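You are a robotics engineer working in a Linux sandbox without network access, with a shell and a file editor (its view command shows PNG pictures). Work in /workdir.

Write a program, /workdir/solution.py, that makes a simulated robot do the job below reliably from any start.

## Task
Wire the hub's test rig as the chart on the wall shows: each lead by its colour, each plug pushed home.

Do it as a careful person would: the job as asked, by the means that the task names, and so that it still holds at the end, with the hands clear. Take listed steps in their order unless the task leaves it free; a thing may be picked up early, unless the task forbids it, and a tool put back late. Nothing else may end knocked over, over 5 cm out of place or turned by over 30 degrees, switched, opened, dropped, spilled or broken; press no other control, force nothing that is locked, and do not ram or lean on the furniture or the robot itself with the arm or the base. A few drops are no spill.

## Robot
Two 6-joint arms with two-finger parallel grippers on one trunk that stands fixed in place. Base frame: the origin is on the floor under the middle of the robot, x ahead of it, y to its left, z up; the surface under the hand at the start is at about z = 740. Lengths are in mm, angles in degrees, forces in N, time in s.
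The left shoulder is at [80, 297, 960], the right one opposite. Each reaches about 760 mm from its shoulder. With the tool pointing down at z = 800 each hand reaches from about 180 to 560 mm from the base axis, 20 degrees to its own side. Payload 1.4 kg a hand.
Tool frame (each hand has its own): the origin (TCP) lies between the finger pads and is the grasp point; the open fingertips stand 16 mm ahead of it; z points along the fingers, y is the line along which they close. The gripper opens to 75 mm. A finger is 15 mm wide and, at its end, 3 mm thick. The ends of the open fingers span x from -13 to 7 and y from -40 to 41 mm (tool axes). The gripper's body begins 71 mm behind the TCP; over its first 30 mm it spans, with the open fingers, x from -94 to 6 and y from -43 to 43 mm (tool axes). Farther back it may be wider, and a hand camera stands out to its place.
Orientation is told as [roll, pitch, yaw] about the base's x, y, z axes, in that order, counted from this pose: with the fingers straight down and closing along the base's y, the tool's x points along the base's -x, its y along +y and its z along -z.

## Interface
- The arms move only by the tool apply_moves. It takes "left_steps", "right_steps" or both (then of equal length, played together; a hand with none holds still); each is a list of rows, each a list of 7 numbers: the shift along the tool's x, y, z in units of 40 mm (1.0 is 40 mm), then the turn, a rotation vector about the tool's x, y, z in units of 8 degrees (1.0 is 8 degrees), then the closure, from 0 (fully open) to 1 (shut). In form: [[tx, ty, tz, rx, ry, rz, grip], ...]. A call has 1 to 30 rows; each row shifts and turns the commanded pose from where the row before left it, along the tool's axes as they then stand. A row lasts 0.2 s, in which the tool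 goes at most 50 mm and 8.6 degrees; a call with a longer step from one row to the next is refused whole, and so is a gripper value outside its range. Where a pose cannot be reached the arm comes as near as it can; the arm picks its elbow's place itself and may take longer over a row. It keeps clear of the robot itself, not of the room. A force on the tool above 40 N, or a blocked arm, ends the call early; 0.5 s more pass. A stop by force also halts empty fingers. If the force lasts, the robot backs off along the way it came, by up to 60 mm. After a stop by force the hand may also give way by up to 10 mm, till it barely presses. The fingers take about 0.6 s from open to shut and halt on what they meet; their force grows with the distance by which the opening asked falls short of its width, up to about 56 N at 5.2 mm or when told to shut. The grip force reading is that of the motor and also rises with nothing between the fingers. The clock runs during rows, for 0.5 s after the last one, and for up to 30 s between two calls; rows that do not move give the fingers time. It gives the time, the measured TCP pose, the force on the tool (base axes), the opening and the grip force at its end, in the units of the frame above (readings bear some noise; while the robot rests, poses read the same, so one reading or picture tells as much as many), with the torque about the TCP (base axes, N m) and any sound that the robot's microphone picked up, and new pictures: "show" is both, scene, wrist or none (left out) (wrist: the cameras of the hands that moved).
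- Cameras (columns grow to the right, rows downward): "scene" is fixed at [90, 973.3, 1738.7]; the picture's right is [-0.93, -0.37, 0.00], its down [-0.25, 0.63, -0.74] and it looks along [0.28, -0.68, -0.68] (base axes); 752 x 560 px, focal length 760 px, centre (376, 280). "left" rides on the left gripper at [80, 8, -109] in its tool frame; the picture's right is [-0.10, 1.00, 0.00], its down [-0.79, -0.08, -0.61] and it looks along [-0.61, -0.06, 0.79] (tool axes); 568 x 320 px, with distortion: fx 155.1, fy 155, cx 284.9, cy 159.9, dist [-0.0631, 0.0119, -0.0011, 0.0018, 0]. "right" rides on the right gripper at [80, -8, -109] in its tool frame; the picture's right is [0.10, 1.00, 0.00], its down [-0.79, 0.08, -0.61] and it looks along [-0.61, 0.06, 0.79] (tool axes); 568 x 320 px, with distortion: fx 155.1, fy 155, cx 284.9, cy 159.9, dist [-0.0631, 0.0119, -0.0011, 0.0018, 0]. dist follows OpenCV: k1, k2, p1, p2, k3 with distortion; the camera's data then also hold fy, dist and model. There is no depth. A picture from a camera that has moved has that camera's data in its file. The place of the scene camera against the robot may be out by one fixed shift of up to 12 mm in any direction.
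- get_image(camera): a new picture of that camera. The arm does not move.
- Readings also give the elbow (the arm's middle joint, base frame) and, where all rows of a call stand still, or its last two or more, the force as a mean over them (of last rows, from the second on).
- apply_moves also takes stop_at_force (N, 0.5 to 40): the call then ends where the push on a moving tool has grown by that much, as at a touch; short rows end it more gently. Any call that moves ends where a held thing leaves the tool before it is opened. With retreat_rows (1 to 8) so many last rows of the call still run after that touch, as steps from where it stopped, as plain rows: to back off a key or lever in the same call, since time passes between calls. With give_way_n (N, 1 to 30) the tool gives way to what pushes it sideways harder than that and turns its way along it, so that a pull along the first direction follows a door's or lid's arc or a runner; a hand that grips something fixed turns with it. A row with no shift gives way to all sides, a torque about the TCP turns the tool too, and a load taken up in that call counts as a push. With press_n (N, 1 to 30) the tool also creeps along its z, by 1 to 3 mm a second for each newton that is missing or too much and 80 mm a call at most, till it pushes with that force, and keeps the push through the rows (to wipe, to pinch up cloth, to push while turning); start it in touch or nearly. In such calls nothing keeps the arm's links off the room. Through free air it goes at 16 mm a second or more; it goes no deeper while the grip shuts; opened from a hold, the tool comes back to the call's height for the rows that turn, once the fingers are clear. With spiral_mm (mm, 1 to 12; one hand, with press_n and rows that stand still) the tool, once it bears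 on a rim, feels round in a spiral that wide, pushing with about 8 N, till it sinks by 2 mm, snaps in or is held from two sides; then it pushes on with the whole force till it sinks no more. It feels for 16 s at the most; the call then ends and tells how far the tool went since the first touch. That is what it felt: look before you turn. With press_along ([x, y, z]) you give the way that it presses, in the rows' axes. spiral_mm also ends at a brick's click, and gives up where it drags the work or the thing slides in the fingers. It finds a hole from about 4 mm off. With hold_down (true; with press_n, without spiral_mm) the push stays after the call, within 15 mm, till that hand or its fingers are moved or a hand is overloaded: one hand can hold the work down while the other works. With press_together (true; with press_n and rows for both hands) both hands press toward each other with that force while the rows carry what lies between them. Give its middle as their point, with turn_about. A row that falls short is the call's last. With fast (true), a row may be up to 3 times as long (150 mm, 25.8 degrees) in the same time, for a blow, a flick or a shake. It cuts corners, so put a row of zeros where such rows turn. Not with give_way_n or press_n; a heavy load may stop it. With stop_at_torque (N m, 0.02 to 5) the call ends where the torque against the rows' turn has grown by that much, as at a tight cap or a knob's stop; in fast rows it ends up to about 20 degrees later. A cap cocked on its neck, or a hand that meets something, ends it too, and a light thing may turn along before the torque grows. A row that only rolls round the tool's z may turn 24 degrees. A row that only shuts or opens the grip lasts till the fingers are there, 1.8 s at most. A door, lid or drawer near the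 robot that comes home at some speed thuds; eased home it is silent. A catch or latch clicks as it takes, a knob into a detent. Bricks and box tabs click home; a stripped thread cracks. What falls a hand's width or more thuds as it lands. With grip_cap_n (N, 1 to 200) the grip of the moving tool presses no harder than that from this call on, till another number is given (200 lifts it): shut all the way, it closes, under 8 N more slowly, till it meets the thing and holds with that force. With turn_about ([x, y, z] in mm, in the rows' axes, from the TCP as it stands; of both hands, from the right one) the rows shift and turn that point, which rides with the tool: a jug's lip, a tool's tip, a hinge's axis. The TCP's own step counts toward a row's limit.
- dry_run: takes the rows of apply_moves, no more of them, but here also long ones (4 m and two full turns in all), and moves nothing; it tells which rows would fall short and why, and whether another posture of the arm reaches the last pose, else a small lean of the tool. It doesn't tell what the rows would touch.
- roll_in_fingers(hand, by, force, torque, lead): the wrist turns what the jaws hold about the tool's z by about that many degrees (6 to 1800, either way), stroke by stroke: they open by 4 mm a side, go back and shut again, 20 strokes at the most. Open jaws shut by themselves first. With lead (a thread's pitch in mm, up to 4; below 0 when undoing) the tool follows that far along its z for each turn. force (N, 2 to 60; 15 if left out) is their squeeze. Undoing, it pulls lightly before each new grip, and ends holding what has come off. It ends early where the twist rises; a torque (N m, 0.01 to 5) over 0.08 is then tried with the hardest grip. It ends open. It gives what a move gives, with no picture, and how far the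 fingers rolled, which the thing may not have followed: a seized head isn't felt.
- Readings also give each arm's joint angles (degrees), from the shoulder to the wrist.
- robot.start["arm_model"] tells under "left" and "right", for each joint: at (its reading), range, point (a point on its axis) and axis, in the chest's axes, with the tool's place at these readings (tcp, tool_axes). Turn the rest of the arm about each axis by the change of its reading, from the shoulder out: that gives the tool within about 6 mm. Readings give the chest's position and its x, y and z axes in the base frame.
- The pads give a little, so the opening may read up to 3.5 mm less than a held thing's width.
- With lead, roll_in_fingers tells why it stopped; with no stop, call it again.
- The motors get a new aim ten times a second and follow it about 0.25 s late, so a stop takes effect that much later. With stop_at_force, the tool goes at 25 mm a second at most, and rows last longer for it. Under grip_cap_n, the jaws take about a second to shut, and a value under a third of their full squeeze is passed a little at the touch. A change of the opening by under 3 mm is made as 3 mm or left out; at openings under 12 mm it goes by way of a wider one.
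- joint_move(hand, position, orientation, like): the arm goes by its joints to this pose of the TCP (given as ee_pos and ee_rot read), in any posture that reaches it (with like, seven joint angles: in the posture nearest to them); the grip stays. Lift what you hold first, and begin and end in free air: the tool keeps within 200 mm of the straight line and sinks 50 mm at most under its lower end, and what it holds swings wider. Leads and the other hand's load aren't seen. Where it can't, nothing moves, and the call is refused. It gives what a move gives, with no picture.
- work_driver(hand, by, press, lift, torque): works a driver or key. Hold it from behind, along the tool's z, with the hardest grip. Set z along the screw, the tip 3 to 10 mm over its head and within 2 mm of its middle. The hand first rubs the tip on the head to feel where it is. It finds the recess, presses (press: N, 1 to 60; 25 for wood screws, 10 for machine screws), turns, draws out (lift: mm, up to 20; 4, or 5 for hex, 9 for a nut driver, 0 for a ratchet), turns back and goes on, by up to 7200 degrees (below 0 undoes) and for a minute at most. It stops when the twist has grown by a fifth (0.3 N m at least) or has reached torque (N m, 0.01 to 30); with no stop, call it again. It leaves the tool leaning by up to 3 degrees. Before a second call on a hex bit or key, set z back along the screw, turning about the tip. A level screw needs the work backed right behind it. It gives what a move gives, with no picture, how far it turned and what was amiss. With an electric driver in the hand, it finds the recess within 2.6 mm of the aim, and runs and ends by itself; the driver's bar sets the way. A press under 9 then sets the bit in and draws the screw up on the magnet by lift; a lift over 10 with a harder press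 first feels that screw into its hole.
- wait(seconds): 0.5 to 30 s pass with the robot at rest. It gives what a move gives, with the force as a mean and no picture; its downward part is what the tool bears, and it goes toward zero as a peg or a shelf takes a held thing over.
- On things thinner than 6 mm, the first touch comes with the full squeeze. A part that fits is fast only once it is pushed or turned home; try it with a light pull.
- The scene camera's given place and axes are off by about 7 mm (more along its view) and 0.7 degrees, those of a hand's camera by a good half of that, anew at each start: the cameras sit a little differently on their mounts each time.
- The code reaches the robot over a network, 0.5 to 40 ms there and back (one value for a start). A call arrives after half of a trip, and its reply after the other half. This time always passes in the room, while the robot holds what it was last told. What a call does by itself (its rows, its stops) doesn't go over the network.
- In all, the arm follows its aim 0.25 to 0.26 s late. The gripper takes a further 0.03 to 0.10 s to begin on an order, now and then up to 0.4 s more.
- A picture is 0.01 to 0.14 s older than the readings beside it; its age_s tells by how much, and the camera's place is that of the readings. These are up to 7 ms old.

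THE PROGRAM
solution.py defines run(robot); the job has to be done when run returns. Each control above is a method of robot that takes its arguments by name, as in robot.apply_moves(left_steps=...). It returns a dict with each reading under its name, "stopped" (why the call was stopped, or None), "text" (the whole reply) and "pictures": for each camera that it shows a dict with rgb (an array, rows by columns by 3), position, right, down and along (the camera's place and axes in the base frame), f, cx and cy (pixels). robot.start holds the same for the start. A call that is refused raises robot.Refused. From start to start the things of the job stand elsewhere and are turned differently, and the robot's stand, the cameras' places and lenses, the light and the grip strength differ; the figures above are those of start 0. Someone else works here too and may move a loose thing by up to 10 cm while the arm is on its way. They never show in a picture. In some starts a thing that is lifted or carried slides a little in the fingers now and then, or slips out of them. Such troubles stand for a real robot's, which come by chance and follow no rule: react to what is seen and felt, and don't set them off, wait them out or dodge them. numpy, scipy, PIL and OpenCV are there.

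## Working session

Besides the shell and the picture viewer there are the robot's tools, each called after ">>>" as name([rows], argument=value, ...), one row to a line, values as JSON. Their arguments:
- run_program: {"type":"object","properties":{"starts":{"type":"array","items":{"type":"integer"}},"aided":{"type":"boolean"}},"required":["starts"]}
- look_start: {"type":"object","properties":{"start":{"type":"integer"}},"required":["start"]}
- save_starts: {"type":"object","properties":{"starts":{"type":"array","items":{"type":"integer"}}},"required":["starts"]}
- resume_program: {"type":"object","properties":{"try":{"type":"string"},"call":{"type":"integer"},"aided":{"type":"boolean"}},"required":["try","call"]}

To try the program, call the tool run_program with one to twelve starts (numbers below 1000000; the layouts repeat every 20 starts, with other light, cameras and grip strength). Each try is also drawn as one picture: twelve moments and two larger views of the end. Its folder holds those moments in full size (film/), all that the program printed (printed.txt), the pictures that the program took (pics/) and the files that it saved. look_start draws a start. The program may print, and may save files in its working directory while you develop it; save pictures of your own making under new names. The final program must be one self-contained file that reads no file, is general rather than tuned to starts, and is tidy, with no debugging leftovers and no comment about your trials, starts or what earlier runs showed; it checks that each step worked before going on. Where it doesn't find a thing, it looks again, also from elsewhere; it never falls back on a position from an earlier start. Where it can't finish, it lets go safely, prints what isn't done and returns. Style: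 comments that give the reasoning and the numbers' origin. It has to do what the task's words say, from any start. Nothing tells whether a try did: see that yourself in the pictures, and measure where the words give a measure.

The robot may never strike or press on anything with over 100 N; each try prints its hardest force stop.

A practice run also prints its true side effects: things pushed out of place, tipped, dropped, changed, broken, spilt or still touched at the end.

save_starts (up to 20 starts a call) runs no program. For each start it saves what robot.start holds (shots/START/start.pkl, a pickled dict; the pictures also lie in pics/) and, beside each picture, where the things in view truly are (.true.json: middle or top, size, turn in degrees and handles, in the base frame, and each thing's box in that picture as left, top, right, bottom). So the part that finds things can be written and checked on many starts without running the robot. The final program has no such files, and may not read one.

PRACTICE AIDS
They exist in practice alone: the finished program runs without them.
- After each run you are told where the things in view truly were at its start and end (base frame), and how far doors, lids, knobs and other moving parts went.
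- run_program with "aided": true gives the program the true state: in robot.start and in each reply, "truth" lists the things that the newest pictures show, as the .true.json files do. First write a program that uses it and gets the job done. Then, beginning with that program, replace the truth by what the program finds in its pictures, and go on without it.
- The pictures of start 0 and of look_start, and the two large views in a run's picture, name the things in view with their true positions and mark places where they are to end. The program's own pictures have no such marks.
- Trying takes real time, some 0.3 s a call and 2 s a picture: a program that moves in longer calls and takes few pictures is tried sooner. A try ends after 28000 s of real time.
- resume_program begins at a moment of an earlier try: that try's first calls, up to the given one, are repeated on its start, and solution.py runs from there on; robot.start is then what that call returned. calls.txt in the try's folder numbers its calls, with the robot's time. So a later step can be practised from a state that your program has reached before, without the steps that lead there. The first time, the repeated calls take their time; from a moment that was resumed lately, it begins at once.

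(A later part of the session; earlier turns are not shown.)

```bash
cd /workdir; cat src/45_bench.py
```

```text
# ------------------------------------------------- finding plugs on the bench

MAP_X, MAP_Y = np.arange(-4.0, -300, -1), np.arange(50.0, -745, -1)   # the bench as a map, 1 mm to the pixel


def hand_mask(view):
    """Which pixels the hand hides: the fingers, and all beyond them up to the gripper's body."""
    mask = np.zeros(view.grey.shape, np.uint8)
    body = np.array([(x, y, z) for x in (-94, 8) for y in (-52, 52) for z in (-69, -90)], float)
    for piece in finger_pieces(view.gap, 4) + [body]:
        cv2.fillConvexPoly(mask, cv2.convexHull(view.project(carry(view.tool, piece)).astype(np.int32)), 1)
    return cv2.dilate(mask, np.ones((7, 7))).astype(np.float32)


def from_above(view):
    """A picture laid on the map, as the logarithm of each colour over the bench's own, and a weight for each pixel.

    Dividing by the bench takes out the light, the camera's colour cast and soft shadows.
    """
    X, Y = np.meshgrid(MAP_X, MAP_Y, indexing="ij")
    pixels = view.project(np.stack([X, Y, np.full_like(X, BENCH + 5)], -1))
    down, across = np.gradient(pixels, axis=0), np.gradient(pixels, axis=1)
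    sharpness = np.abs(down[..., 0] * across[..., 1] - down[..., 1] * across[..., 0])
    seen = view.inside(pixels, 3) & (view.sample(hand_mask(view), pixels) < 0.1) & (sharpness > 0.05)
    if seen.sum() < 2000:
        return np.zeros((*X.shape, 3), np.float32), np.zeros(X.shape, np.float32)
    image = np.log(view.sample(view.rgb, pixels) + 4)
    small, bench = image[::3, ::3], np.median(image[seen], 0)
    for shade, tint in ((0.5, 0.08), (0.2, 0.05), (0.1, 0.04)):
        off = small - bench
        plain = (seen[::3, ::3] & (np.abs(off.mean(2)) < shade) & (off.std(2) < tint)).astype(np.float32)[..., None]
        bench = (blur(small * plain, 5) + 0.01 * bench) / (blur(plain, 5)[..., None] + 0.01)
    edge = np.minimum(cv2.distanceTransform(seen.astype(np.uint8), cv2.DIST_L2, 3) / 15, 1)
    return image - cv2.resize(bench, X.shape[::-1]), (edge ** 2 * np.minimum(sharpness, 1.5) ** 3).astype(np.float32)


# The leads' colours as the map shows them (means over plug bodies).
COLOURS = {"orange": (0.21, -0.38, -1.27), "green": (-0.88, -0.08, -0.68), "red": (0.14, -1.0, -1.12),
           "purple": (-0.22, -0.70, 0.03), "blue": (-1.03, -0.44, 0.17)}


def ramp(value, none, full):
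    return np.clip((value - none) / (full - none), 0, 1)


def colour_share(image, spread, colour):
    """For each pixel of a map, how much of it (0 to 1) a lead of this colour covers.

    `spread` is how far the three colours lay apart in the pictures. A cord
    that only one of them shows there fades in the map, but stays clear in that.
    """
    image = blur(image, 0.8)
    light, blueness = image.mean(2), image[..., 2] - image[..., 0]
    if colour in COLOURS:
        tint, wanted = (np.exp(c) / np.exp(c).mean(-1, keepdims=True) - 1 for c in (image, np.array(COLOURS[colour])))
        along = tint @ wanted / np.linalg.norm(wanted)
        likeness = along / (np.linalg.norm(tint, axis=2) + 1e-6)
        return ramp(along / np.linalg.norm(wanted), 0.15, 0.75) * ramp(likeness, 0.94, 0.975)
    neutral = ramp(image.std(2), 0.13, 0.07)
    if colour == "black":
        return ramp(light, -0.45, -1.0) * neutral
    if colour == "white":   # brighter and a little warmer than the bench
        return ramp(light, -0.1, 0.15) * ramp(blueness, -0.01, -0.035) * neutral
    # Grey is as bright as the bench, and only 4 % bluer. So are the bench's edge and the rig's plate.
    neutral = cv2.erode(ramp(spread, 0.075, 0.05), np.ones((5, 5))) * (MAP_Y < 15) * (MAP_X[:, None] < -16)
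    return ramp(blur(blueness, 1), 0.008, 0.032) * ramp(light, -0.9, -0.6) * neutral


# A "place" is how a thing lies on the bench: x, y and heading.

def place_of(T):
    return np.array([T[0, 3], T[1, 3], heading(T)])


def behind(place, distance):
    angle = np.radians(place[2])
    return place - distance * np.array([np.cos(angle), np.sin(angle), 0])


def moved(place, before, after):
    """Where a place comes to if it is carried along with a thing that goes from `before` to each of `after`."""
    after = np.reshape(after, (-1, 3))
    spin = after[:, 2] - before[2]
    there = after[:, 0] + 1j * after[:, 1] + complex(*(place - before)[:2]) * np.exp(1j * np.radians(spin))
    return np.c_[there.real, there.imag, (place[2] + spin + 180) % 360 - 180]


def on_map(places, points):
    """For each place, the map's pixels of these points (x, y) of the thing."""
    x, y, angle = np.reshape(places, (-1, 3)).T[..., None]
    sin, cos = np.sin(np.radians(angle)), np.cos(np.radians(angle))
    along, across = np.transpose(points)
    return np.stack([MAP_Y[0] - y - sin * along - cos * across, MAP_X[0] - x - cos * along + sin * across], -1)


def mean_at(image, places, points):
    return View.sample(image, on_map(places, points)).mean(1)


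def outline_score(share, plug, places):
    """How plug-like (1 at best) the map is at each place."""
    length, half = plug.body[0], plug.body[1] / 2
    front, rear = np.linspace(-2, -length / 2, 4), np.linspace(-length / 2, 2 - length, 4)
    across, cone = np.linspace(-1, 1, 5), -length - np.arange(2, 18, 3)
    groups = [(grid(front, across * (half - 1.5)), True, 1.5), (grid(rear, across * (half - 1.5)), True, 1.5),
              (grid(cone, [-1, 1]), True, 1.5), (grid([4, 7, 10, 13], across * half), False, 1.5)]   # the metal tip
    for side in (1, -1):
        groups += [(grid(np.r_[front, rear], side * (half + np.array([4, 6]))), False, 0.7),
                   (grid(cone[1:4] - 1, side * np.array([6.5, 8])), False, 0.5)]
    return 1 - sum(weight * np.abs(coloured - mean_at(share, places, points)) for points, coloured, weight in groups) / 3


def spot_plugs(share, kinds):
    """Plug-like places on a map of one colour, best first, as (score, place)."""
    thick = blur(share, 4) * (MAP_X[:, None] > MAP_X[-25])
    peaks = np.argwhere((thick > 0.5) & (thick == cv2.dilate(thick, np.ones((9, 9)))))
    coarse = grid(np.arange(-10, 11, 2.5), np.arange(-10, 11, 2.5), np.arange(-180, 180, 10))
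    coarse[:, :2] += 12.5 * np.c_[np.cos(np.radians(coarse[:, 2])), np.sin(np.radians(coarse[:, 2]))]
    fine = grid(*[np.linspace(-1, 1, 7)] * 3) * [2, 2, 7]
    spots = []
    for i, j in sorted(peaks, key=lambda p: -thick[p[0], p[1]])[:30]:
        for kind in kinds:
            best = np.array([MAP_X[i], MAP_Y[j], 0])
            for offsets in (coarse, fine, fine / 2):
                scores = outline_score(share, PLUGS[kind], best + offsets)
                best = best + offsets[scores.argmax()]
            if behind(best, 45)[0] < -12:   # or its cord would run into the rig
                spots.append((scores.max(), best))
    kept = []
    for score, place in sorted(spots, key=lambda spot: -spot[0]):
        if all(apart(behind(place, 12.5), behind(other, 12.5)) > 10 for _, other in kept):
            kept.append((score, place))
    return kept


def apart(a, b):
    return np.hypot(a[0] - b[0], a[1] - b[1])


def trace(share, place):
    """The places of a plug's cord at 38, 44, 50... mm behind its shoulder, as far as the map shows it."""
    cord, bends = [behind(place, 38)], grid([0], [0], np.arange(-24, 25, 3))
    for k in range(26):
        shown = mean_at(share, cord[-1] + bends, grid([-5, -9, -13, -17], [0]))
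        if k > 3 and shown.max() < 0.2:
            break
        cord.append(behind(cord[-1] + bends[np.argmax(shown - np.abs(bends[:, 2]) / 120)], 6))
    return cord


class Bench:
    """Pictures blended into one map, each counting most where it is sharpest."""

    def __init__(self):
        self.total = np.zeros((len(MAP_X), len(MAP_Y), 4), np.float32)
        self.weight = np.zeros(self.total.shape[:2], np.float32)
        self.shares = {}

    def add(self, views):
        for view in views:
            image, weight = from_above(view)
            self.total += np.dstack([image, blur(image, 0.8).var(2)]) * weight[..., None]
            self.weight += weight
        self.shares = {}
        return self

    def share(self, colour):
        if colour not in self.shares:
            mean = self.total / (self.weight[..., None] + 1e-9)
            self.shares[colour] = colour_share(mean[..., :3], np.sqrt(mean[..., 3]), colour).astype(np.float32)
        return self.shares[colour]

    def whole(self, colour):
        """The share of one colour, with the gaps closed where other cords cross it."""
        others = np.max([self.share(other) for other in LEADS if other not in (colour, "grey")], 0)
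        closed = cv2.morphologyEx(self.share(colour), cv2.MORPH_CLOSE, np.ones((13, 13)))
        return np.maximum(self.share(colour), np.minimum(closed, 2 * cv2.dilate(others, np.ones((7, 7)))))

    def shows(self, places):
        return View.sample(self.weight, on_map(places, [(0, 0), (-40, 0)])).min() > 0.02

    def clutter(self, plugs):
        """How much of each pixel leads cover, but for these plugs and their cords; unseen ones count as a third."""
        others = {colour: self.share(colour).copy() for colour in LEADS}
        for loose in plugs:
            for colour, share in others.items():
                half = 10 if colour == loose.colour else loose.plug.body[1] / 2 + 1
                body = on_map(loose.place, [(10, half), (10, -half), (-27, -half), (-40, -3), (-40, 3), (-27, half)])
                cv2.fillPoly(share, np.round(body).astype(np.int32), 0)
                cord = np.round(on_map(loose.cord, [(0, 0)])).astype(np.int32)
                cv2.polylines(share, [cord], False, 0, 11 if colour == loose.colour else 3)
        return np.where(self.weight < 1e-3, np.float32(0.3), np.max(list(others.values()), 0))


def cord_length(sockets):
    """The length between the plugs of the cord that joins these two sockets, as measured on the maps."""
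    return 358 if SOCKETS[sockets[0]][1] in ("wide", "narrow") else 314


def bight(sockets):
    """A map of how far (mm) each point lies within the bight of a lead that is plugged into these two sockets.

    The cord starts 37 mm from the front and sinks 42 mm to the bench; the wider the span, the more pointed it lies.
    """
    left, right = (SOCKETS[name][0] for name in sockets)
    half, cord = (right - left) / 2, cord_length(sockets)
    across = (MAP_Y + left + half) / half
    across = np.abs(across) if left > 50 else np.maximum(-across, 0)   # the strip by the bench's end is of no use
    depth = 37 + 0.95 * np.sqrt(max((cord / 2) ** 2 - half ** 2 - 42 ** 2, 0)) * (1 - across ** np.clip(200 / half, 1.7, 4))
    inside = ((-MAP_X[:, None] < depth) & (across <= 1)).astype(np.uint8)
    return cv2.distanceTransform(inside, cv2.DIST_L2, 5) - cv2.distanceTransform(1 - inside, cv2.DIST_L2, 5)


def intrusion(bights, plug, places):
    """How far (mm) a plug at each place, or the fingers that take it, would reach into these bights."""
    beside = plug.body[1] / 2 + 12
    points = [(plug.tip[0], 0), (-13, beside), (-13, -beside), (-40, beside - 4), (-40, 4 - beside)]
    return View.sample(bights, on_map(places, points)).max(1)
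```

```bash
cd /workdir; cat src/50_hand.py
```

```text
# ------------------------------------------------------------ handling a plug

LEAN = 40.0     # leaning so far, the gripper's body clears the tall boxes and its camera the bench
BODY = -13.2    # where the fingertips' middle takes a plug: on its body, 7 mm clear of the box when it is home
FACE = -1.8     # where a tip that misses its socket comes to rest
CAPTURE = 1.2   # a socket's chamfer takes a tip that lands this far off
SQUASH = 0.9    # in a full grip the opening reads this much less than the width held
ALOFT = 70.0    # an empty hand travels so high, as a cord may stand up in a loop
DIP = 1.2       # a push lifts a plug's nose by about this angle, so it starts that much down
PUSHES = (22, 22, 22, 23, 24, 26)   # in newtons; a catch snaps at up to 20
ROCK = 6.5      # a plug jams that is pitched half as many degrees off its socket


def grasp_of(plug, lean=LEAN, station=BODY, reverse=False):
    """The tool's pose in the frame of a lying plug: fingertips on the bench, `station` mm along the plug."""
    sin, cos = np.sin(np.radians(lean)), np.cos(np.radians(lean))
    tool = leaning([-16 * sin, 0, 16 * cos + 6.2 * sin - plug.body[2] / 2], lean)
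    return pose(euler(yaw=180 * reverse), (station, 0, 0)) @ tool


def hand_points(gap):
    """Points all over the fingers, the gripper's body and its camera, in the tool frame."""
    pieces = finger_pieces(gap, 4) + finger_pieces(0, 3)
    pieces.append(np.array([(x, y, z) for z in (-71, -101) for x in (-94, 6) for y in (-43, 43)], float))
    pieces.append(np.array([(x, y, z) for z in (-100, -140) for x in (60, 105) for y in (-25, 25)], float))
    parts = np.linspace(0, 1, 7)[:, None, None, None]
    return np.concatenate([(parts * p + (1 - parts) * p[:, None]).reshape(-1, 3) for p in pieces])


def is_clear(tool, gap, seated):
    """Whether the hand can come straight down to this pose without meeting the boxes or the seated plugs."""
    x, y, z = carry(tool, hand_points(gap)).T
    for left, right, _, top, *_ in FRONTS:
        if np.any((x > -3.5) & (-y > left - 4) & (-y < right + 4) & (z < top + 5)):
            return False
    for s, kind in (SOCKETS[name] for name in seated):
        half = np.where(x > -29, PLUGS[kind].body[1] / 2 + 2, 4.5)
        if np.any((x > -42) & (np.abs(y + s) < half) & (z < 7)):
            return False
    return True


def held_at(view, T):
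    """The pose in the tool frame of a plug that lay at T: the jaws have centred and squared it."""
    seen = inverse(view.tool) @ T
    return pose(turn([0, np.degrees(np.arctan2(-seen[2, 0], seen[0, 0])), 0]), (seen[0, 3], 0.3, seen[2, 3]))


def from_hand(view):
    """The same picture with its camera's pose in the tool frame."""
    seen = copy.copy(view)
    seen.T, seen.tool = inverse(view.tool) @ view.T, np.eye(4)
    return seen


class Hole:
    """What is known of where a socket lies as seen from the held plug: a chance for each offset (y, z).

    `risen` is how far above its reckoned place a picture shows the tip. That
    is an illusion more often than not, but the plug may have slid in the fingers.
    """

    def __init__(self, risen):
        self.offsets = grid(np.arange(-3, 3.01, 0.25), np.arange(-5, 5.01, 0.25))
        self.untried = np.ones(len(self.offsets))
        self.risen = risen
        self.expect(FACE)

    def expect(self, face):
        """A tip that meets the face early is farther from the camera than was thought, and so lower."""
        self.face, self.chances = np.clip(face, -5, 0.5), 0
        early = max(0, FACE - 0.5 - self.face)
        for weight, height, spread in ((1, 0, 0.6), (0.3 * ramp(abs(self.risen), 1, 2), -self.risen, 0.9)):
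            off = (self.offsets - (0, height + 0.5 * early)) / (0.5, spread + 0.3 * early)
            self.chances = self.chances + weight * self.untried * (1 + (off ** 2).sum(1) / 4) ** -3

    def taken(self, landing):
        return 0.92 / (1 + np.exp((np.abs(self.offsets - landing).max(1) - CAPTURE) / 0.15))

    def chance(self, landing):
        return self.chances @ self.taken(landing) / self.chances.sum()

    def best(self):
        return max(self.offsets, key=self.chance)

    def missed(self, landing):
        self.untried *= 1 - self.taken(landing)


class Hand(Arm):
    """An arm that can take a plug, push it into a socket or lay it down."""

    overshoot = 0.0   # how far beyond its stance the tool has to be sent; learnt as it goes
    pull = np.zeros(6)   # the strain of the held plug's cord on the joints

    def take(self, goal, opening, height, leeway=2.2, askew=None):
        """Come down on a thing of this height and shut the fingers; they open only just above it, to part cords.

        Returns a picture, or None if they stay more than `leeway` too high.
        A plug that does not lie flat is met at the pose `askew`, held lightly
        and pressed flat; the picture's `dragged` tells how far that moved it.
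        """
        stop = goal if askew is None else askew
        self.opening, self.pull = 2, np.zeros(6)
        self.travel(shift(z=height + 14) @ stop, ALOFT)
        self.look('above')
        self.move(shift(z=height + 4) @ stop, step=12)
        self.grip(opening)
        for depth in (1.0, 3.5):
            self.move(shift(z=-depth) @ stop, step=3.5)
            met = self.look('down').tool
            log('down', nudge_of(inverse(stop) @ met)[3:], met[:3, 3] - stop[:3, 3], self.force())   #DBG
            if met[2, 3] - stop[2, 3] < 1.0:
                break
        if met[2, 3] - stop[2, 3] > leeway:
            return None
        self.grip(0)
        if askew is not None:
            self.pause(4)
            self.go(grip_cap_n=3)
            log('light', self.gap())   #DBG
            q = self.angles_for(goal)
            self.move(goal, step=4)
            self.send(q + self.lead(q, [0, 0, 16], (0, 0, -10)), 15)
            self.pause(2)
            self.send(q + self.lead(q, [0, 0, 16], (0, 0, -1)), 45)
            self.go()
            self.pause(2)
            self.go(grip_cap_n=200)
        view = self.look('shut')
        view.dragged = (carry(view.tool, [0, 0, 14]) - carry(met, [0, 0, 14])) * [1, 1, 0] * (askew is not None)
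        return view

    def holds(self, plug):
        return abs(self.gap() + SQUASH - plug.body[1]) < 0.9

    def let_go(self, width):
        """Open the fingers a little and draw them out upwards."""
        self.grip(width + 8)
        here = self.tool(self.bound_for)
        self.move(here @ shift(z=-12), step=12)
        self.move(shift(z=20) @ here @ shift(z=-25))

    def lay_down(self, goal, low=False):
        """Take what is held to this pose of the tool, or as near as the hand can come down."""
        width = self.gap()
        goal = shift(z=max(0.5, BENCH - 1 - carry(goal, hand_points(width + 12))[:, 2].min())) @ goal
        self.travel(shift(z=12) @ goal, goal[2, 3] + 14 if low else 32, step=20 if low else 30)
        self.look('lay')
        self.move(goal, step=5)
        self.go()
        self.let_go(width + 4)

    def aloft(self, tool, z):
        """This pose of the tool raised to height z, and tilted as far as the wrist needs that there; or None."""
        tilts = (pose(turn([0, -tilt, 0]) @ tool[:3, :3], (*tool[:2, 3], z)) for tilt in (0, 15, 30, 45, 60))
        return next(filter(self.reaches, tilts), None)

    def hoist(self, over, drop):
        """Lift the held lead, which will hang `drop` deep, clear of all, and let its end down under the pose `over`.

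        It leaves the bench slowly, so that it swings little. It comes down
        slowly, so that the bench stops the swing where that is lowest.
        """
        here, touch = self.tool(self.bound_for), BENCH + drop
        for tool, z, step in ((here, touch - 100, 25), (here, touch + 20, 10), (here, touch + 110, 20),
                              (over, touch + 110, 20), (over, touch + 30, 20), (over, touch - 25, 6)):
            goal = self.aloft(tool, z)
            if goal is not None:
                self.move(goal, step=step)
                self.go()

    def landing(self, q, tip, x):
        """The posture in which a swing of the wrist alone brings the tip to the plane x, and where it meets it."""
        for _ in range(3):
            q = q + self.WRIST_PITCH * (x - carry(self.tool(q), tip)[0]) / self.rates(q, tip)[0, 3]
        return q, carry(self.tool(q), tip)

    def stand_off(self, target, tip):
        """Come down to 6 mm before `target`, so that a swing of the wrist will land the tool there.

        The shoulder sticks and slips by millimetres, so it makes one steady
        move, repeated if it ends too far out. The rest is left to aim().
        """
        spot = carry(target, tip)
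        stance = self.tool(self.landing(self.angles_for(target), tip, spot[0] - 6)[0])
        for again in range(3):
            if again:
                self.move(stance @ shift(z=-14))
            self.move(stance @ shift(z=self.overshoot - 5), step=15)
            self.move(stance @ shift(z=self.overshoot), step=3)
            view = self.look('standoff')
            short = carry(inverse(view.tool), stance[:3, 3])[2]
            self.overshoot += 0.5 * np.clip(short, -2, 2)
            log('short', short, self.overshoot)   #DBG
            if abs(short) < 1.3:
                break
        return view

    def aim(self, spot, tip):
        """Step the elbow and the wrist's yaw until the swing lands on the spot. Returns the miss that is left."""
        for k in range(7):
            q = self.angles()
            touch, lands = self.landing(q, tip, spot[0])
            miss, rates = spot - lands, self.rates(touch, tip)
            log('miss', miss[1:])   #DBG
            if np.abs(miss).max() < 0.35 + 0.1 * k or k == 6:
                break
            step = np.r_[0, 0, np.linalg.solve(rates[:, 2:5], miss), 0]
            if abs(step[2]) > 3:   # more would tilt the plug by as many degrees
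                break
            if abs(step[2]) < 0.45:
                step = np.r_[0, 0, 0, 0, np.linalg.solve(rates[:2, 3:5], miss[:2])[1], 0]
            else:
                step[3] += (self.landing(touch, tip, spot[0] - 6)[0] - q)[3]
            command = self.commanded()
            moved = np.abs(step) > 0.08
            lead = np.sign(step) * np.maximum(0.8 * self.LAG, np.sign(step) * (command - q) + 0.06)   # it sticks under less
            if k == 0 or np.any(self.strain() * step < 0):
                lead = np.sign(step) * 0.8 * self.LAG + self.strain()
            command[moved] = (q + 0.85 * step + lead)[moved]
            self.send(command, 5)
            self.go()
        return miss

    def pressing(self, q, tip, force):
        """The command that, in posture q, pushes the tip ahead with this force, friction overcome."""
        ahead = self.angles_for(shift(1) @ self.tool(q), q) - q
        friction = self.LAG * np.clip(ahead / 0.03, -1, 1) * np.clip(force / 8, -1, 1)
        return q + self.lead(q, tip, (force, 0, -0.07 * force)) + friction + self.pull

    def feel(self, tip, mouth, tag):
        """End the moves and see where the held plug's tip has got to, counted from the socket's mouth."""
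        view = self.look(tag)
        log(tag, carry(inverse(mouth) @ view.tool, tip), 'rot', turn_of(view.tool @ inverse(leaning([0, 0, 0], LEAN))), 'F', self.force(), self.gap(), self.heard)   #DBG
        return carry(inverse(mouth) @ view.tool, tip)

    def bring(self, plug, held, mouth):
        """Carry the held plug before a socket. Returns whether it is still held, and no cord holds the hand back."""
        self.travel(shift(FACE - plug.tip[0] - 16, 0, 20) @ mouth @ inverse(held), step=35)
        self.look('far')
        return self.holds(plug) and not self.held_back()

    def plug_in(self, plug, held, mouth):
        """Find the socket with the held plug and push it home. `held` is the plug's pose in the tool frame."""
        def target(offset=(0, 0), x=FACE):
            return mouth @ nudge([x, *offset, 0, DIP, 0]) @ shift(-plug.tip[0]) @ inverse(held)

        self.heard = ""
        view = self.stand_off(target(), carry(held, [plug.tip[0], 0, 0]))
        seen = fit_plug([from_hand(view)], plug, held, near(held, [2, 0.5, 2.5, 0.5, 5, 1]))[0]
        slid = nudge_of(inverse(held) @ seen)
        log('slid', slid, carry(inverse(held) @ seen, [plug.tip[0], 0, 0])[2])   #DBG
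        if abs(slid[4]) > 14 or abs(slid[2]) > 4 or not self.holds(plug):
            return False
        held = held @ nudge(slid * [0, 0.6, 0.2, 0, 0.2, 0.5])   # the shares that agree with where sockets are then felt
        tip = carry(held, [plug.tip[0], 0, 0])
        hole = Hole(carry(inverse(held) @ seen, [plug.tip[0], 0, 0])[2])
        for attempt in range(7):
            offset, face = hole.best(), hole.face
            spot = carry(mouth, [face + 0.2, *offset])
            if np.abs(self.aim(spot, tip)).max() > 1.0:
                self.move(self.tool() @ shift(z=-14))
                self.stand_off(target(offset, face), tip)
                self.aim(spot, tip)
            # The touch: the wrist swings on until it would press with 2.5 N.
            start, command = self.angles(), self.commanded()
            touch = self.landing(start, tip, face)[0]
            self.pull = self.strain()
            command[3:] = (touch + self.pull)[3:]
            command[3] += self.lead(touch, tip, (2.5, 0, 0))[3] + self.LAG[3] * np.sign(touch[3] - start[3])
            log('pull', self.pull[3:])   #DBG
            self.send(command, 5)
            first = self.feel(tip, mouth, 'touch')
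            if not -6 < first[0] < 2.5:
                return False
            if hole.chance(first[1:]) > 0.35 * hole.chance(offset) or attempt and first[0] > face + 0.5:
                # A push of 12 N leaves a tip that the chamfer has taken about a millimetre deeper.
                self.send(self.pressing(self.angles(), tip, 12), 22)
                self.pause()
                self.send(command, 45)
                second = self.feel(tip, mouth, 'probe')
                if second[0] - first[0] > 0.55 or second[0] > 0.8:
                    return self.push_home(plug, held, mouth)
                hole.missed(second[1:])
                hole.expect(second[0])
            else:
                hole.expect(first[0] + 0.1)
            q = self.angles()
            back = self.landing(q, tip, first[0] - 6)[0]
            self.send(back + self.pull + self.LAG * np.sign(back - q), 6)
            self.look('back')
        return False

    def shove(self, tip, spot, orientations, force):
        """Push the tip towards a spot with this force, while the tool turns about it through these orientations.

        The command runs some 200 mm ahead of the soft arm for that. It comes
        back within the same call, or the arm would be taken to be blocked.
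        """
        postures = [self.angles_for(pose(axes, spot - axes @ tip), self.angles()) for axes in orientations]
        self.send(self.pressing(postures[0], tip, force), 25 if len(postures) == 1 else 45)
        if len(postures) == 1:
            self.pause(2)
        else:
            self.send(self.pressing(postures[1], tip, force), 7)
        self.send(self.pressing(postures[-1], tip, 1.5), 45)
        return self.go()

    def push_home(self, plug, held, mouth, pushes=PUSHES):
        """Push until the catch snaps. Returns whether it did.

        The plug's pitch in the fingers is not well known, so all pushes but the
        first rock it, farther and farther to the side that lets it in deeper.
        """
        tip, home = carry(held, [plug.tip[0], 0, 0]), mouth @ inverse(held)
        first = place = carry(inverse(mouth) @ self.tool(), tip)
        # A plug that enters with the hand too high hangs nose down in the fingers, by 2 degrees to the millimetre.
        droop = 2 * (first[2] - np.clip(first[2], -0.7, 0.7))
        side, rocked, sweep = 1 if droop < 0 else -1, Counter(), np.zeros(1)
        for count, force in enumerate(pushes):
            spot = carry(mouth, place + [0.6 * (plug.tip[0] - place[0]), 0, 0])
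            pitches = np.clip(DIP - droop + sweep, -20, 12)   # beyond these the hand meets the bench or the boxes
            steady = self.shove(tip, spot, [turn([0, pitch, 0]) @ home[:3, :3] for pitch in pitches], force)
            before, place = place, self.feel(tip, mouth, 'push')
            if "snap" in self.heard:
                if count or not steady:   # a plug that is not square snaps up to 3 mm short of home
                    self.shove(tip, carry(mouth, place + [2, 0, 0]), [self.tool()[:3, :3]], force)
                    log('last')   #DBG
                return True
            skidded = np.abs(place - first)[1:].max() > 3 or place[0] < first[0] - 1.5
            given_way = place[0] > plug.tip[0] + 3.5   # in the fingers, which would meet the box next
            if skidded or given_way or count > 1 and place[0] < first[0] + 0.5:
                break
            if count and place[0] < before[0] + 0.7:
                side = -side
            sweep = side * ROCK * (rocked[side] + np.arange(2))
            rocked[side] += 1
        return False

    def withdraw(self):
        """Draw the held plug out of its socket, pulling no harder than it takes. Returns whether it came."""
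        q, back = self.angles(), shift(-28) @ self.tool()
        for force in (6, 11, 16, 22):
            self.send(self.pressing(q, np.zeros(3), -force), 15)
            self.bound_for = q
            self.move(back, step=25)
            self.go()
            log('withdraw', force, self.tool()[:3, 3] - back[:3, 3], self.gap(), self.heard)   #DBG
            if self.tool()[0, 3] < back[0, 3] + 14:
                return True
        return False
```

```bash
cd /workdir; sed -n 1,380p src/60_job.py
```

```text
# ------------------------------------------------------- looking for the plugs

def mouth_of(socket):
    return shift(y=-SOCKETS[socket][0])


def plug_for(socket):
    return PLUGS[SOCKETS[socket][1]]


def postures(socket):
    """The models of this socket's plug: lying flat and, unless it is round, on its side."""
    kind = SOCKETS[socket][1]
    return [PLUGS[kind]] + ([ON_SIDE[kind]] if kind in ON_SIDE else [])


def watching(x, y, lean):
    """The tool's pose from which its camera sees this place on the bench sharply, and the rig's front beyond it."""
    sin, cos = np.sin(np.radians(lean)), np.cos(np.radians(lean))
    back, above = 80 * cos + 109 * sin, 109 * cos - 80 * sin     # the camera, from the tool
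    ahead = (32 + above - BENCH) * np.tan(np.radians(lean + 2))  # 12 degrees inside the picture's edge
    return leaning([min(x - ahead + back, -55), y, 32], lean)


class Loose:
    """A plug on the bench, taken to be the one for this socket. `rest` is how much of the views speaks against it."""

    def __init__(self, colour, socket, place, views, bench):
        self.colour, self.socket, self.views, self.bench = colour, socket, views, bench
        fits = [(*fit_lying(views, plug, place), plug) for plug in postures(socket)]
        self.rest, self.place, self.plug = min(fits, key=lambda fit: fit[0] + 0.2 * (fit[2] is not plug_for(socket)))
        self.cord = trace(bench.whole(colour), self.place)
        self.mate, self.askew, self.raised, self.roll = None, False, 0.0, 0.0

    def examine(self):
        """See whether a cord holds it askew or off the bench. Flat plugs read within 1.2 mm, 12 and 9 degrees."""
        place, raised, roll, pitch = fit_free(self.views, self.plug, self.place)
        log('free', place - self.place, raised, roll, pitch)   #DBG
        if raised > 1.6 or raised > -0.5 and (abs(roll) > 13 or abs(pitch) > 10):
            self.place, self.askew, self.raised, self.roll = place, True, max(raised, 0), roll


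class Scout:
    """The two hands, which take turns, and what their cameras find."""

    def __init__(self, robot):
        self.robot, self.finder = robot, RigFinder()
        self.left, self.right = (Hand(robot, side, self.finder, np.eye(4)) for side in ("left", "right"))
        self.active = self.right
        self.chart = None
        self.seated = set()
        self.expected = {}   # for each lead: the places where its loose plugs should be
        self.phantoms = []   # where a plug seemed to lie, but none was felt

    def empty_sockets(self, colour):
        return [name for name in self.chart[colour] if name not in self.seated]

    def park(self, hand):
        side = 1 if hand is self.left else -1
        for height in (70, 32, 110):
            here = hand.tool(hand.bound_for)
            if here[2, 3] < 100:   # the elbow can't fold enough to rise straight from the bench's front edge
                hand.travel(leaning([-110, here[1, 3], height], 20))
            hand.move(inverse(hand.rig_pose()) @ leaning([300, side * 480, 1000], 10, side * 30))
            if hand.go():
                break

    def use(self, hand):
        if hand is not self.active:
            self.park(self.active)
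            self.active = hand
        return hand

    def hands_for(self, y):
        """Both hands, that on whose side y lies first; near the middle the hand at work goes on."""
        y += self.active.rig_pose()[1, 3] + (25 if self.active is self.left else -25)
        return (self.left, self.right) if y > 0 else (self.right, self.left)

    def hand_for(self, socket, place):
        """The hand that reaches both socket and plug, or else the plug."""
        home = shift(3) @ mouth_of(socket) @ grasp_of(plug_for(socket))
        for hand in self.hands_for(home[1, 3]):
            if hand.reaches(home, leaning([max(place[0], -160), place[1], BENCH + 15], 25)):
                return hand
        return self.hands_for(place[1])[0]

    def find_rig(self):
        """Look ahead, from well above all that may stand on the bench, until the rig's front is recognised."""
        for hand, side in ((self.left, 1), (self.right, -1)):
            for x, y, z in ((360, 60, 930), (400, 0, 960), (340, 180, 920)):
                self.use(hand).move(leaning([x, side * y, z], 45))
                hand.go()
                view = View(self.robot.get_image(camera=hand.side)["pictures"][hand.side])
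                view.fixed, view.tool, view.gap = False, None, 0; note(hand, view, 'find')   #DBG
                if self.finder.discover(view):
                    self.left.rig = self.right.rig = shift(*(view.told - view.T)[:2, 3], BENCH_HEIGHT - BENCH)
                    log('RIG', hand.side, (x, y, z), view.landmarks, self.left.rig[:3, 3])   #DBG
                    return True
        return False

    def look_from(self, hand, goals, tag):
        """A picture from the first of these poses that the hand reaches, drawn to its own side if need be."""
        for pull in range(0, 300, 25):
            for goal in goals:
                goal = shift(y=pull if hand.side == "left" else -pull) @ goal
                if hand.reaches(goal):
                    hand.travel(goal, ALOFT if self.seated else 32)
                    return [hand.look(tag)]
        return []

    def survey(self):
        """Let each hand learn its own errors, map the bench on the way and read the chart. Returns whether all worked."""
        bench = Bench()
        for hand, row in ((self.left, (280, 120, -20)), (self.right, (370, 520, 670))):
            self.use(hand)
            high = self.look_from(hand, [leaning([-140, -row[1], 120], 25)], 'survey')
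            high += self.look_from(hand, [leaning([-110, -row[1] + 40, 80], 35, -15)], 'survey')
            near = sum((self.look_from(hand, [leaning([-70, -s, 45], 22)], 'scan') for s in row), [])
            if not any(view.fixed for view in high + near):
                return False
            hand.grip(20)
            far = sum((self.look_from(hand, [leaning([-190, -s, 35], -8), leaning([-160, -s, 40], 10)], 'scan')
                       for s in row[::-1]), [])
            hand.find_fingers([high + near, far])
            log('fingers', hand.state, [v.fixed for v in high + near + far])   #DBG
            for view in near + far:
                view.tool = view.T @ inverse(hand.mount())
            bench.add(near + far)
            for place in ((0, -325, 320), (-50, -280, 310), (20, -370, 330)):
                for view in [] if self.chart else self.look_from(hand, [leaning(place, 60)], 'chart'):
                    self.chart = read_chart(view)
                    log('CHART', self.chart, read_chart.best.min(1).max())   #DBG
        if not self.chart:
            return False
        for colour, sockets in self.chart.items():
            self.expected[colour] = [np.array([-100.0, mouth_of(name)[1, 3], 0]) for name in sockets]
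            self.expected[colour] = self.spots(bench, colour) or self.expected[colour]
        return True

    def spots(self, bench, colour, lenient=False):
        """The most plug-like places of this colour, one for each empty socket at most. A free plug scores over 0.7."""
        sockets, rated = self.empty_sockets(colour), []
        # A plug on its side looks round.
        for score, place in spot_plugs(bench.whole(colour), {SOCKETS[name][1] for name in sockets} | {"round"}):
            score -= 0.15 * sum(apart(place, phantom) < 8 for phantom in self.phantoms)
            score -= max(0, min(apart(place, there) for there in self.expected[colour]) - 150) / 800
            rated.append((score, place))
        rated.sort(key=lambda spot: -spot[0])
        log('spots', colour, [(s[0], s[1].round()) for s in rated[:4]])   #DBG
        least = 0.3 if lenient else 0.45 if colour == "grey" else 0.58
        return [place for score, place in rated if score > least][:len(sockets)]

    def follow_others(self, bench, colour):
        """Note where this map shows the other leads' plugs, as one lead's cord often drags another."""
        for other, places in self.expected.items():
            if other != colour and places and bench.shows(places):
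                spots = self.spots(bench, other)
                self.expected[other] = spots if len(spots) == len(self.empty_sockets(other)) else places

    def hover(self, hand, x, y, sides=(40, -40), tag='hover'):
        self.use(hand).opening = 10
        sides = sorted(sides, key=lambda side: abs(y + side - hand.tool()[1, 3]))
        return sum((self.look_from(hand, [watching(x, y + side, lean) for lean in (25, 10, -5)], tag)
                    for side in sides), [])

    def search(self, bench, colour, x, y):
        """Look farther and farther round the point where a plug was expected."""
        row = sorted(range(20, -700, -135), key=lambda there: abs(there - y))
        for points in ([(x - 70, y)], [(-40, y + 110), (-40, y - 110), (-160, y - 110), (-160, y + 110)],
                       [(x, y) for y in sorted(row[2:]) for x in (-60, -200)]):
            for x, y in points:
                bench.add(self.hover(self.hands_for(y)[0], x, np.clip(y, -700, 30), (0,), 'search'))
            spots = self.spots(bench, colour) or self.spots(bench, colour, lenient=len(points) > 1)
            if len(spots) == len(self.empty_sockets(colour)) or spots and len(points) > 1:
                break
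        return spots

    def identify(self, colour, spots, views, bench):
        """Tell which socket each plug is for: by its kind if that shows, else so that the cord is not crossed."""
        spots, sockets = sorted(spots, key=lambda place: -place[1]), self.empty_sockets(colour)
        if len(spots) < len(sockets):
            sockets.sort(key=lambda name: abs(mouth_of(name)[1, 3] - spots[0][1]))
        orders = [sockets] if plug_for(sockets[0]) is plug_for(sockets[-1]) else [sockets, sockets[::-1]]
        ways = [[Loose(colour, *pair, views, bench) for pair in zip(order, spots)] for order in orders]
        return min(ways, key=lambda way: sum(loose.rest for loose in way) + 0.3 * (way is not ways[0]))

    def sight(self, colour, urgency):
        """Find the lead's loose plugs, the most urgent one first, and look at that one closely."""
        places = self.expected[colour]
        aim = np.mean([behind(place, 12.5) for place in places if apart(place, places[0]) < 110], 0)
        socket = min(self.empty_sockets(colour), key=lambda name: abs(mouth_of(name)[1, 3] - aim[1]))
        for attempt in range(3):
            views = self.hover(self.hand_for(socket, aim), *aim[:2])
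            bench = Bench().add(views)
            spots = self.spots(bench, colour) or self.spots(bench, colour, lenient=attempt > 0)
            if len(spots) < (1 if attempt else len(self.empty_sockets(colour))):
                spots = self.search(bench, colour, *aim[:2])
            if not spots:
                log('NOT FOUND', colour, truth(colour))   #DBG
                return []
            plugs = sorted(self.identify(colour, spots, views, bench), key=urgency, reverse=True)
            self.expected[colour] = [loose.place for loose in plugs]
            socket, off = plugs[0].socket, behind(plugs[0].place, 12.5) - aim
            if -20 < off[0] < 50 and abs(off[1]) < 55:
                break
            aim = aim + off
        for loose, mate in itertools.permutations(plugs, 2):
            loose.mate = mate
        self.follow_others(bench, colour)
        log('SIGHT', socket, [(p.place, p.rest, len(p.cord)) for p in plugs], 'truth', truth(colour))   #DBG
        return plugs

    def strike_off(self, socket):
        """Note that a socket has lost its plug, which then lies somewhere before it."""
        self.seated.remove(socket)
        colour = next(colour for colour, sockets in self.chart.items() if socket in sockets)
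        self.expected[colour].append(np.array([-60, mouth_of(socket)[1, 3], 0]))

    def inspect(self):
        """Look along the sockets for plugs that have come out again."""
        views, row = [], (-40, 60, 160, 270, 380, 490, 590, 690)
        for s in row if self.active is self.left else row[::-1]:
            hand = self.use(self.hands_for(-s)[0])
            hand.opening = 0
            views += self.look_from(hand, [leaning([-62, -s, 34], 22)], 'inspect')
        for socket in sorted(self.seated):
            close = [view for view in views if view.fixed and abs(view.T[1, 3] + SOCKETS[socket][0]) < 170]
            empty = [x for x in (self.finder.mouth_likeness(view, socket) for view in close) if x is not None]
            log('INSPECT', socket, np.array(empty), np.zeros(1))   #DBG
            if empty and np.mean(sorted(empty)[-2:]) > 0.72:   # a mouth with a plug in it stays under 0.62
                self.strike_off(socket)


# -------------------------------------------------------------------- the job

PATIENCE = 6      # steps spent on one plug (a failed push counts twice) before its lead is begun another way
ROLL = 55         # how far the wrist can roll a plug that it holds low over the bench
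TIME_LIMIT = 2400  # the job takes about 1000 s


class Grasp:
    """A way to take a loose plug: by its body, or by its cord at a station behind that."""

    def __init__(self, loose, point, station, lean, reverse):
        self.loose, self.station, self.lean, self.reverse = loose, station, lean, reverse
        self.place, self.point = loose.place, point   # where the plug lies, and where the fingers come down
        self.width, self.height = loose.plug.body[1:] if station == BODY else (4, loose.plug.body[2] / 2 + 3)
        self.direct = (station, lean, reverse) == (BODY, LEAN, False)   # only this one fits before a socket
        self.cost, self.held = 0.0, None

    def tool(self, place, lean=None, roll=0):
        """The tool's pose with the plug at this place; another lean or a roll tilts the plug with the hand."""
        plug, lean = self.loose.plug, self.lean if lean is None else lean
        lift = shift(z=22 * np.sin(np.radians(abs(lean - self.lean))))
        point = lying_at(plug, *place) @ inverse(lying_at(plug, *self.place)) @ lying_at(plug, *self.point)
        return lift @ point @ nudge([0, 0, 0, roll, 0, 0]) @ grasp_of(plug, lean, 0, self.reverse)

    def askew(self):
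        """The tool's pose that meets a raised or rolled plug squarely, the fingertips 2 mm under its middle."""
        loose, under = self.loose, self.height / 2 - 2
        most = np.degrees(np.arcsin(min((loose.raised + under) / (self.width / 2 + 7), 0.5)))   # keeps them off the bench
        middle = shift(z=loose.raised) @ lying_at(loose.plug, *self.point)
        middle = middle @ nudge([0, 0, 0, np.clip(loose.roll, -most, most), 0, 0])
        return middle @ shift(z=under) @ grasp_of(loose.plug, self.lean, 0, self.reverse)


class Job(Scout):
    def __init__(self, robot):
        super().__init__(robot)
        self.bights = {}
        self.tried = []             # points where the fingers have come down without getting a plug's body
        self.on_top = []            # places where a plug was laid from above, so no cord lies over it
        self.staged = []            # places where a plug was laid to be taken again
        self.failures = Counter()   # by socket: plugs that did not go home
        self.shifted = Counter()    # by pair of leads: how often the second was moved to make room for the first
        self.on_side = Counter()    # by socket: how often its plug was found lying on its side
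        self.firm = set()           # sockets whose plugs were pressed again, and left alone since

    # --- planning

    def hanging(self, colour, planned=False):
        """The bights of the other leads that are plugged in, and if `planned` of all that come before this one."""
        before = list(LEADS)[:list(LEADS).index(colour)] if planned else []
        maps = [bights for other, bights in self.bights.items()
                if other in before or other != colour and self.seated.intersection(self.chart[other])]
        return np.array(maps + [np.full_like(self.bights[colour], -99)])

    def taken_room(self, colour, planned=False):
        return self.hanging(colour, planned).max(0)

    def hanging_cords(self, colour):
        """A map of where the other leads' cords should hang; they keep within about 12 mm of their bights' edges."""
        return ramp(np.abs(self.hanging(colour)).min(0), 14, 5)

    def best_grasp(self, hand, loose, direct, lifting=False):
        """The grasp that promises most. A plug under seated cords is better drawn out by its own than lifted."""
        clutter, own = loose.bench.clutter([loose]), loose.bench.whole(loose.colour)
        room, cords = self.taken_room(loose.colour), self.hanging_cords(loose.colour)
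        free = any(apart(loose.place, place) < 35 for place in self.on_top)
        holds = [(behind(loose.place, -BODY), BODY)] + [(place, -38 - 6 * k) for k, place in enumerate(loose.cord)][1::2]
        options = []
        for (point, station), lean, reverse in itertools.product(holds, (LEAN, 25, 10, -5), (False, True)):
            grasp = Grasp(loose, point, station, lean, reverse)
            if abs((point[2] + 180 * reverse + 180) % 360 - 180) > 100:
                continue
            beside = grasp.width / 2 + np.arange(2.0, 8)
            fingers = grid(range(-10, 8), np.r_[beside, -beside])
            cost = 0 if grasp.direct and direct else 0.9 + abs(lean - 20) / 200
            cost += 4 * mean_at(clutter, point, fingers)[0]
            cost += 1.5 * mean_at(clutter, point, grid(range(-45, -10, 2), range(-16, 17, 2)))[0]
            cost += 1.2 * sum(apart(point, there) < 8 for there in self.tried)
            if lifting:   # the nearer to the cord's middle, the better the lead hangs
                cost += 1.3 + station / 150
            elif station != BODY:
                cost += 0.6 - station / 300
            if station != BODY:
                cost -= 0.5 * mean_at(own, point, grid([-4, 0, 4], [0]))[0]
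            if not free:
                cost += 1.8 * ramp(mean_at(room, point, [(-10, 0)])[0], -6, 10) + 0.6 * mean_at(cords, point, fingers)[0]
            grasp.cost = cost
            options.append(grasp)
        for grasp in sorted(options, key=lambda option: option.cost):
            goal = grasp.tool(grasp.place)
            if hand.reaches(goal, shift(z=25) @ goal) and is_clear(goal, grasp.width + 12, self.seated):
                return grasp
        return None

    def choose_grasp(self, loose, direct):
        """A hand and its best grasp, or None. If that is a poor one, more of the cord is looked at first."""
        first = self.hand_for(loose.socket, loose.place)
        for again in (False, True):
            for hand in (first, self.left if first is self.right else self.right):
                grasp = self.best_grasp(hand, loose, direct)
                if grasp:
                    break
            if again or grasp and grasp.cost < 1.5:
                return grasp and (hand, grasp)
            self.follow_cords(first, [loose])

    def follow_cords(self, hand, plugs):
        """Look at where the map of these plugs' cords ends, and trace them further."""
        end = behind(np.mean([loose.cord[-1] for loose in plugs], 0) * [1, 1, len(plugs) == 1], 30 * len(plugs))
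        plugs[0].bench.add(self.hover(hand, max(end[0], -250), end[1], (0,), 'search'))
        for loose in plugs:
            loose.cord = trace(loose.bench.whole(loose.colour), loose.place)

    def staging_costs(self, hand, loose):
        """Places for a plug that is to go in next, with their costs: free, turned to the rig and towards its socket."""
        here, mouth = loose.place, mouth_of(loose.socket)
        stride = 70 if hand.reaches(mouth @ grasp_of(loose.plug)) else 130   # else the other hand has to get it
        wanted = here[1] + np.clip(mouth[1, 3] - here[1], -stride, stride)
        places = grid(range(-65, -205, -15), wanted + np.arange(-96, 97, 12),
                      {np.clip(here[2], -most, most) for most in (20, 55, 85, 180)})
        costs = np.abs(places - [-85, wanted, 0]) @ [1 / 200, 1 / 150, 1 / 60]
        costs += 0.4 * ramp(intrusion(self.taken_room(loose.colour), loose.plug, places), -5, 15)
        costs += 1.5 * mean_at(self.hanging_cords(loose.colour), places, grid(range(-70, 9, 3), (-10, 0, 10)))
        costs += 0.4 * sum(np.hypot(*(places - there)[:, :2].T) < 30 for there in self.tried + self.staged)
        return places, costs + self.crowding(loose.bench.clutter([loose]), loose, places)

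    def waiting_costs(self, loose, both):
        """Places for a plug that has to wait out of the way; with `both`, there must be room for its mate beside it."""
        places = grid(range(-50, -222, -7), loose.place[1] + np.arange(-112, 113, 7), [np.clip(loose.place[2], -35, 35)])
        room, plugs = self.taken_room(loose.colour, True), [loose, loose.mate] if both else [loose]
        clutter = loose.bench.clutter(plugs)
        costs = np.abs(places - loose.place) @ [1 / 400, 1 / 200, 0]
        for plug in plugs:
            its = places + [0, 33 * np.sign(plug.place[1] - loose.place[1]), 0]
            costs += np.maximum(intrusion(room, plug.plug, its) + 6, 0) / 8
            costs += self.crowding(clutter, plug, its, cord=4, uncrossed=plug is loose)
        if loose.mate and not both:   # or the two might end on either side of a bight
            costs += 1.5 * ramp(np.abs(places[:, 1] - loose.mate.place[1]), 55, 110)
        return places, costs

    def drawing_costs(self, grasp):
        """Places to which a plug can be drawn along its cord, with their costs: best out from under all others."""
        loose, ways = grasp.loose, grid(range(20, 170, 10), range(-45, 46, 15))
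        angles = np.arctan2(*(grasp.point - grasp.place)[1::-1]) + np.radians(ways[:, 1])
        places = grasp.place + ways[:, :1] * np.c_[np.cos(angles), np.sin(angles), 0 * angles]
        costs = np.abs(ways) @ [1 / 250, 1 / 90]
        costs += np.maximum(intrusion(self.taken_room(loose.colour, True), loose.plug, places) + 10, 0) / 20
```

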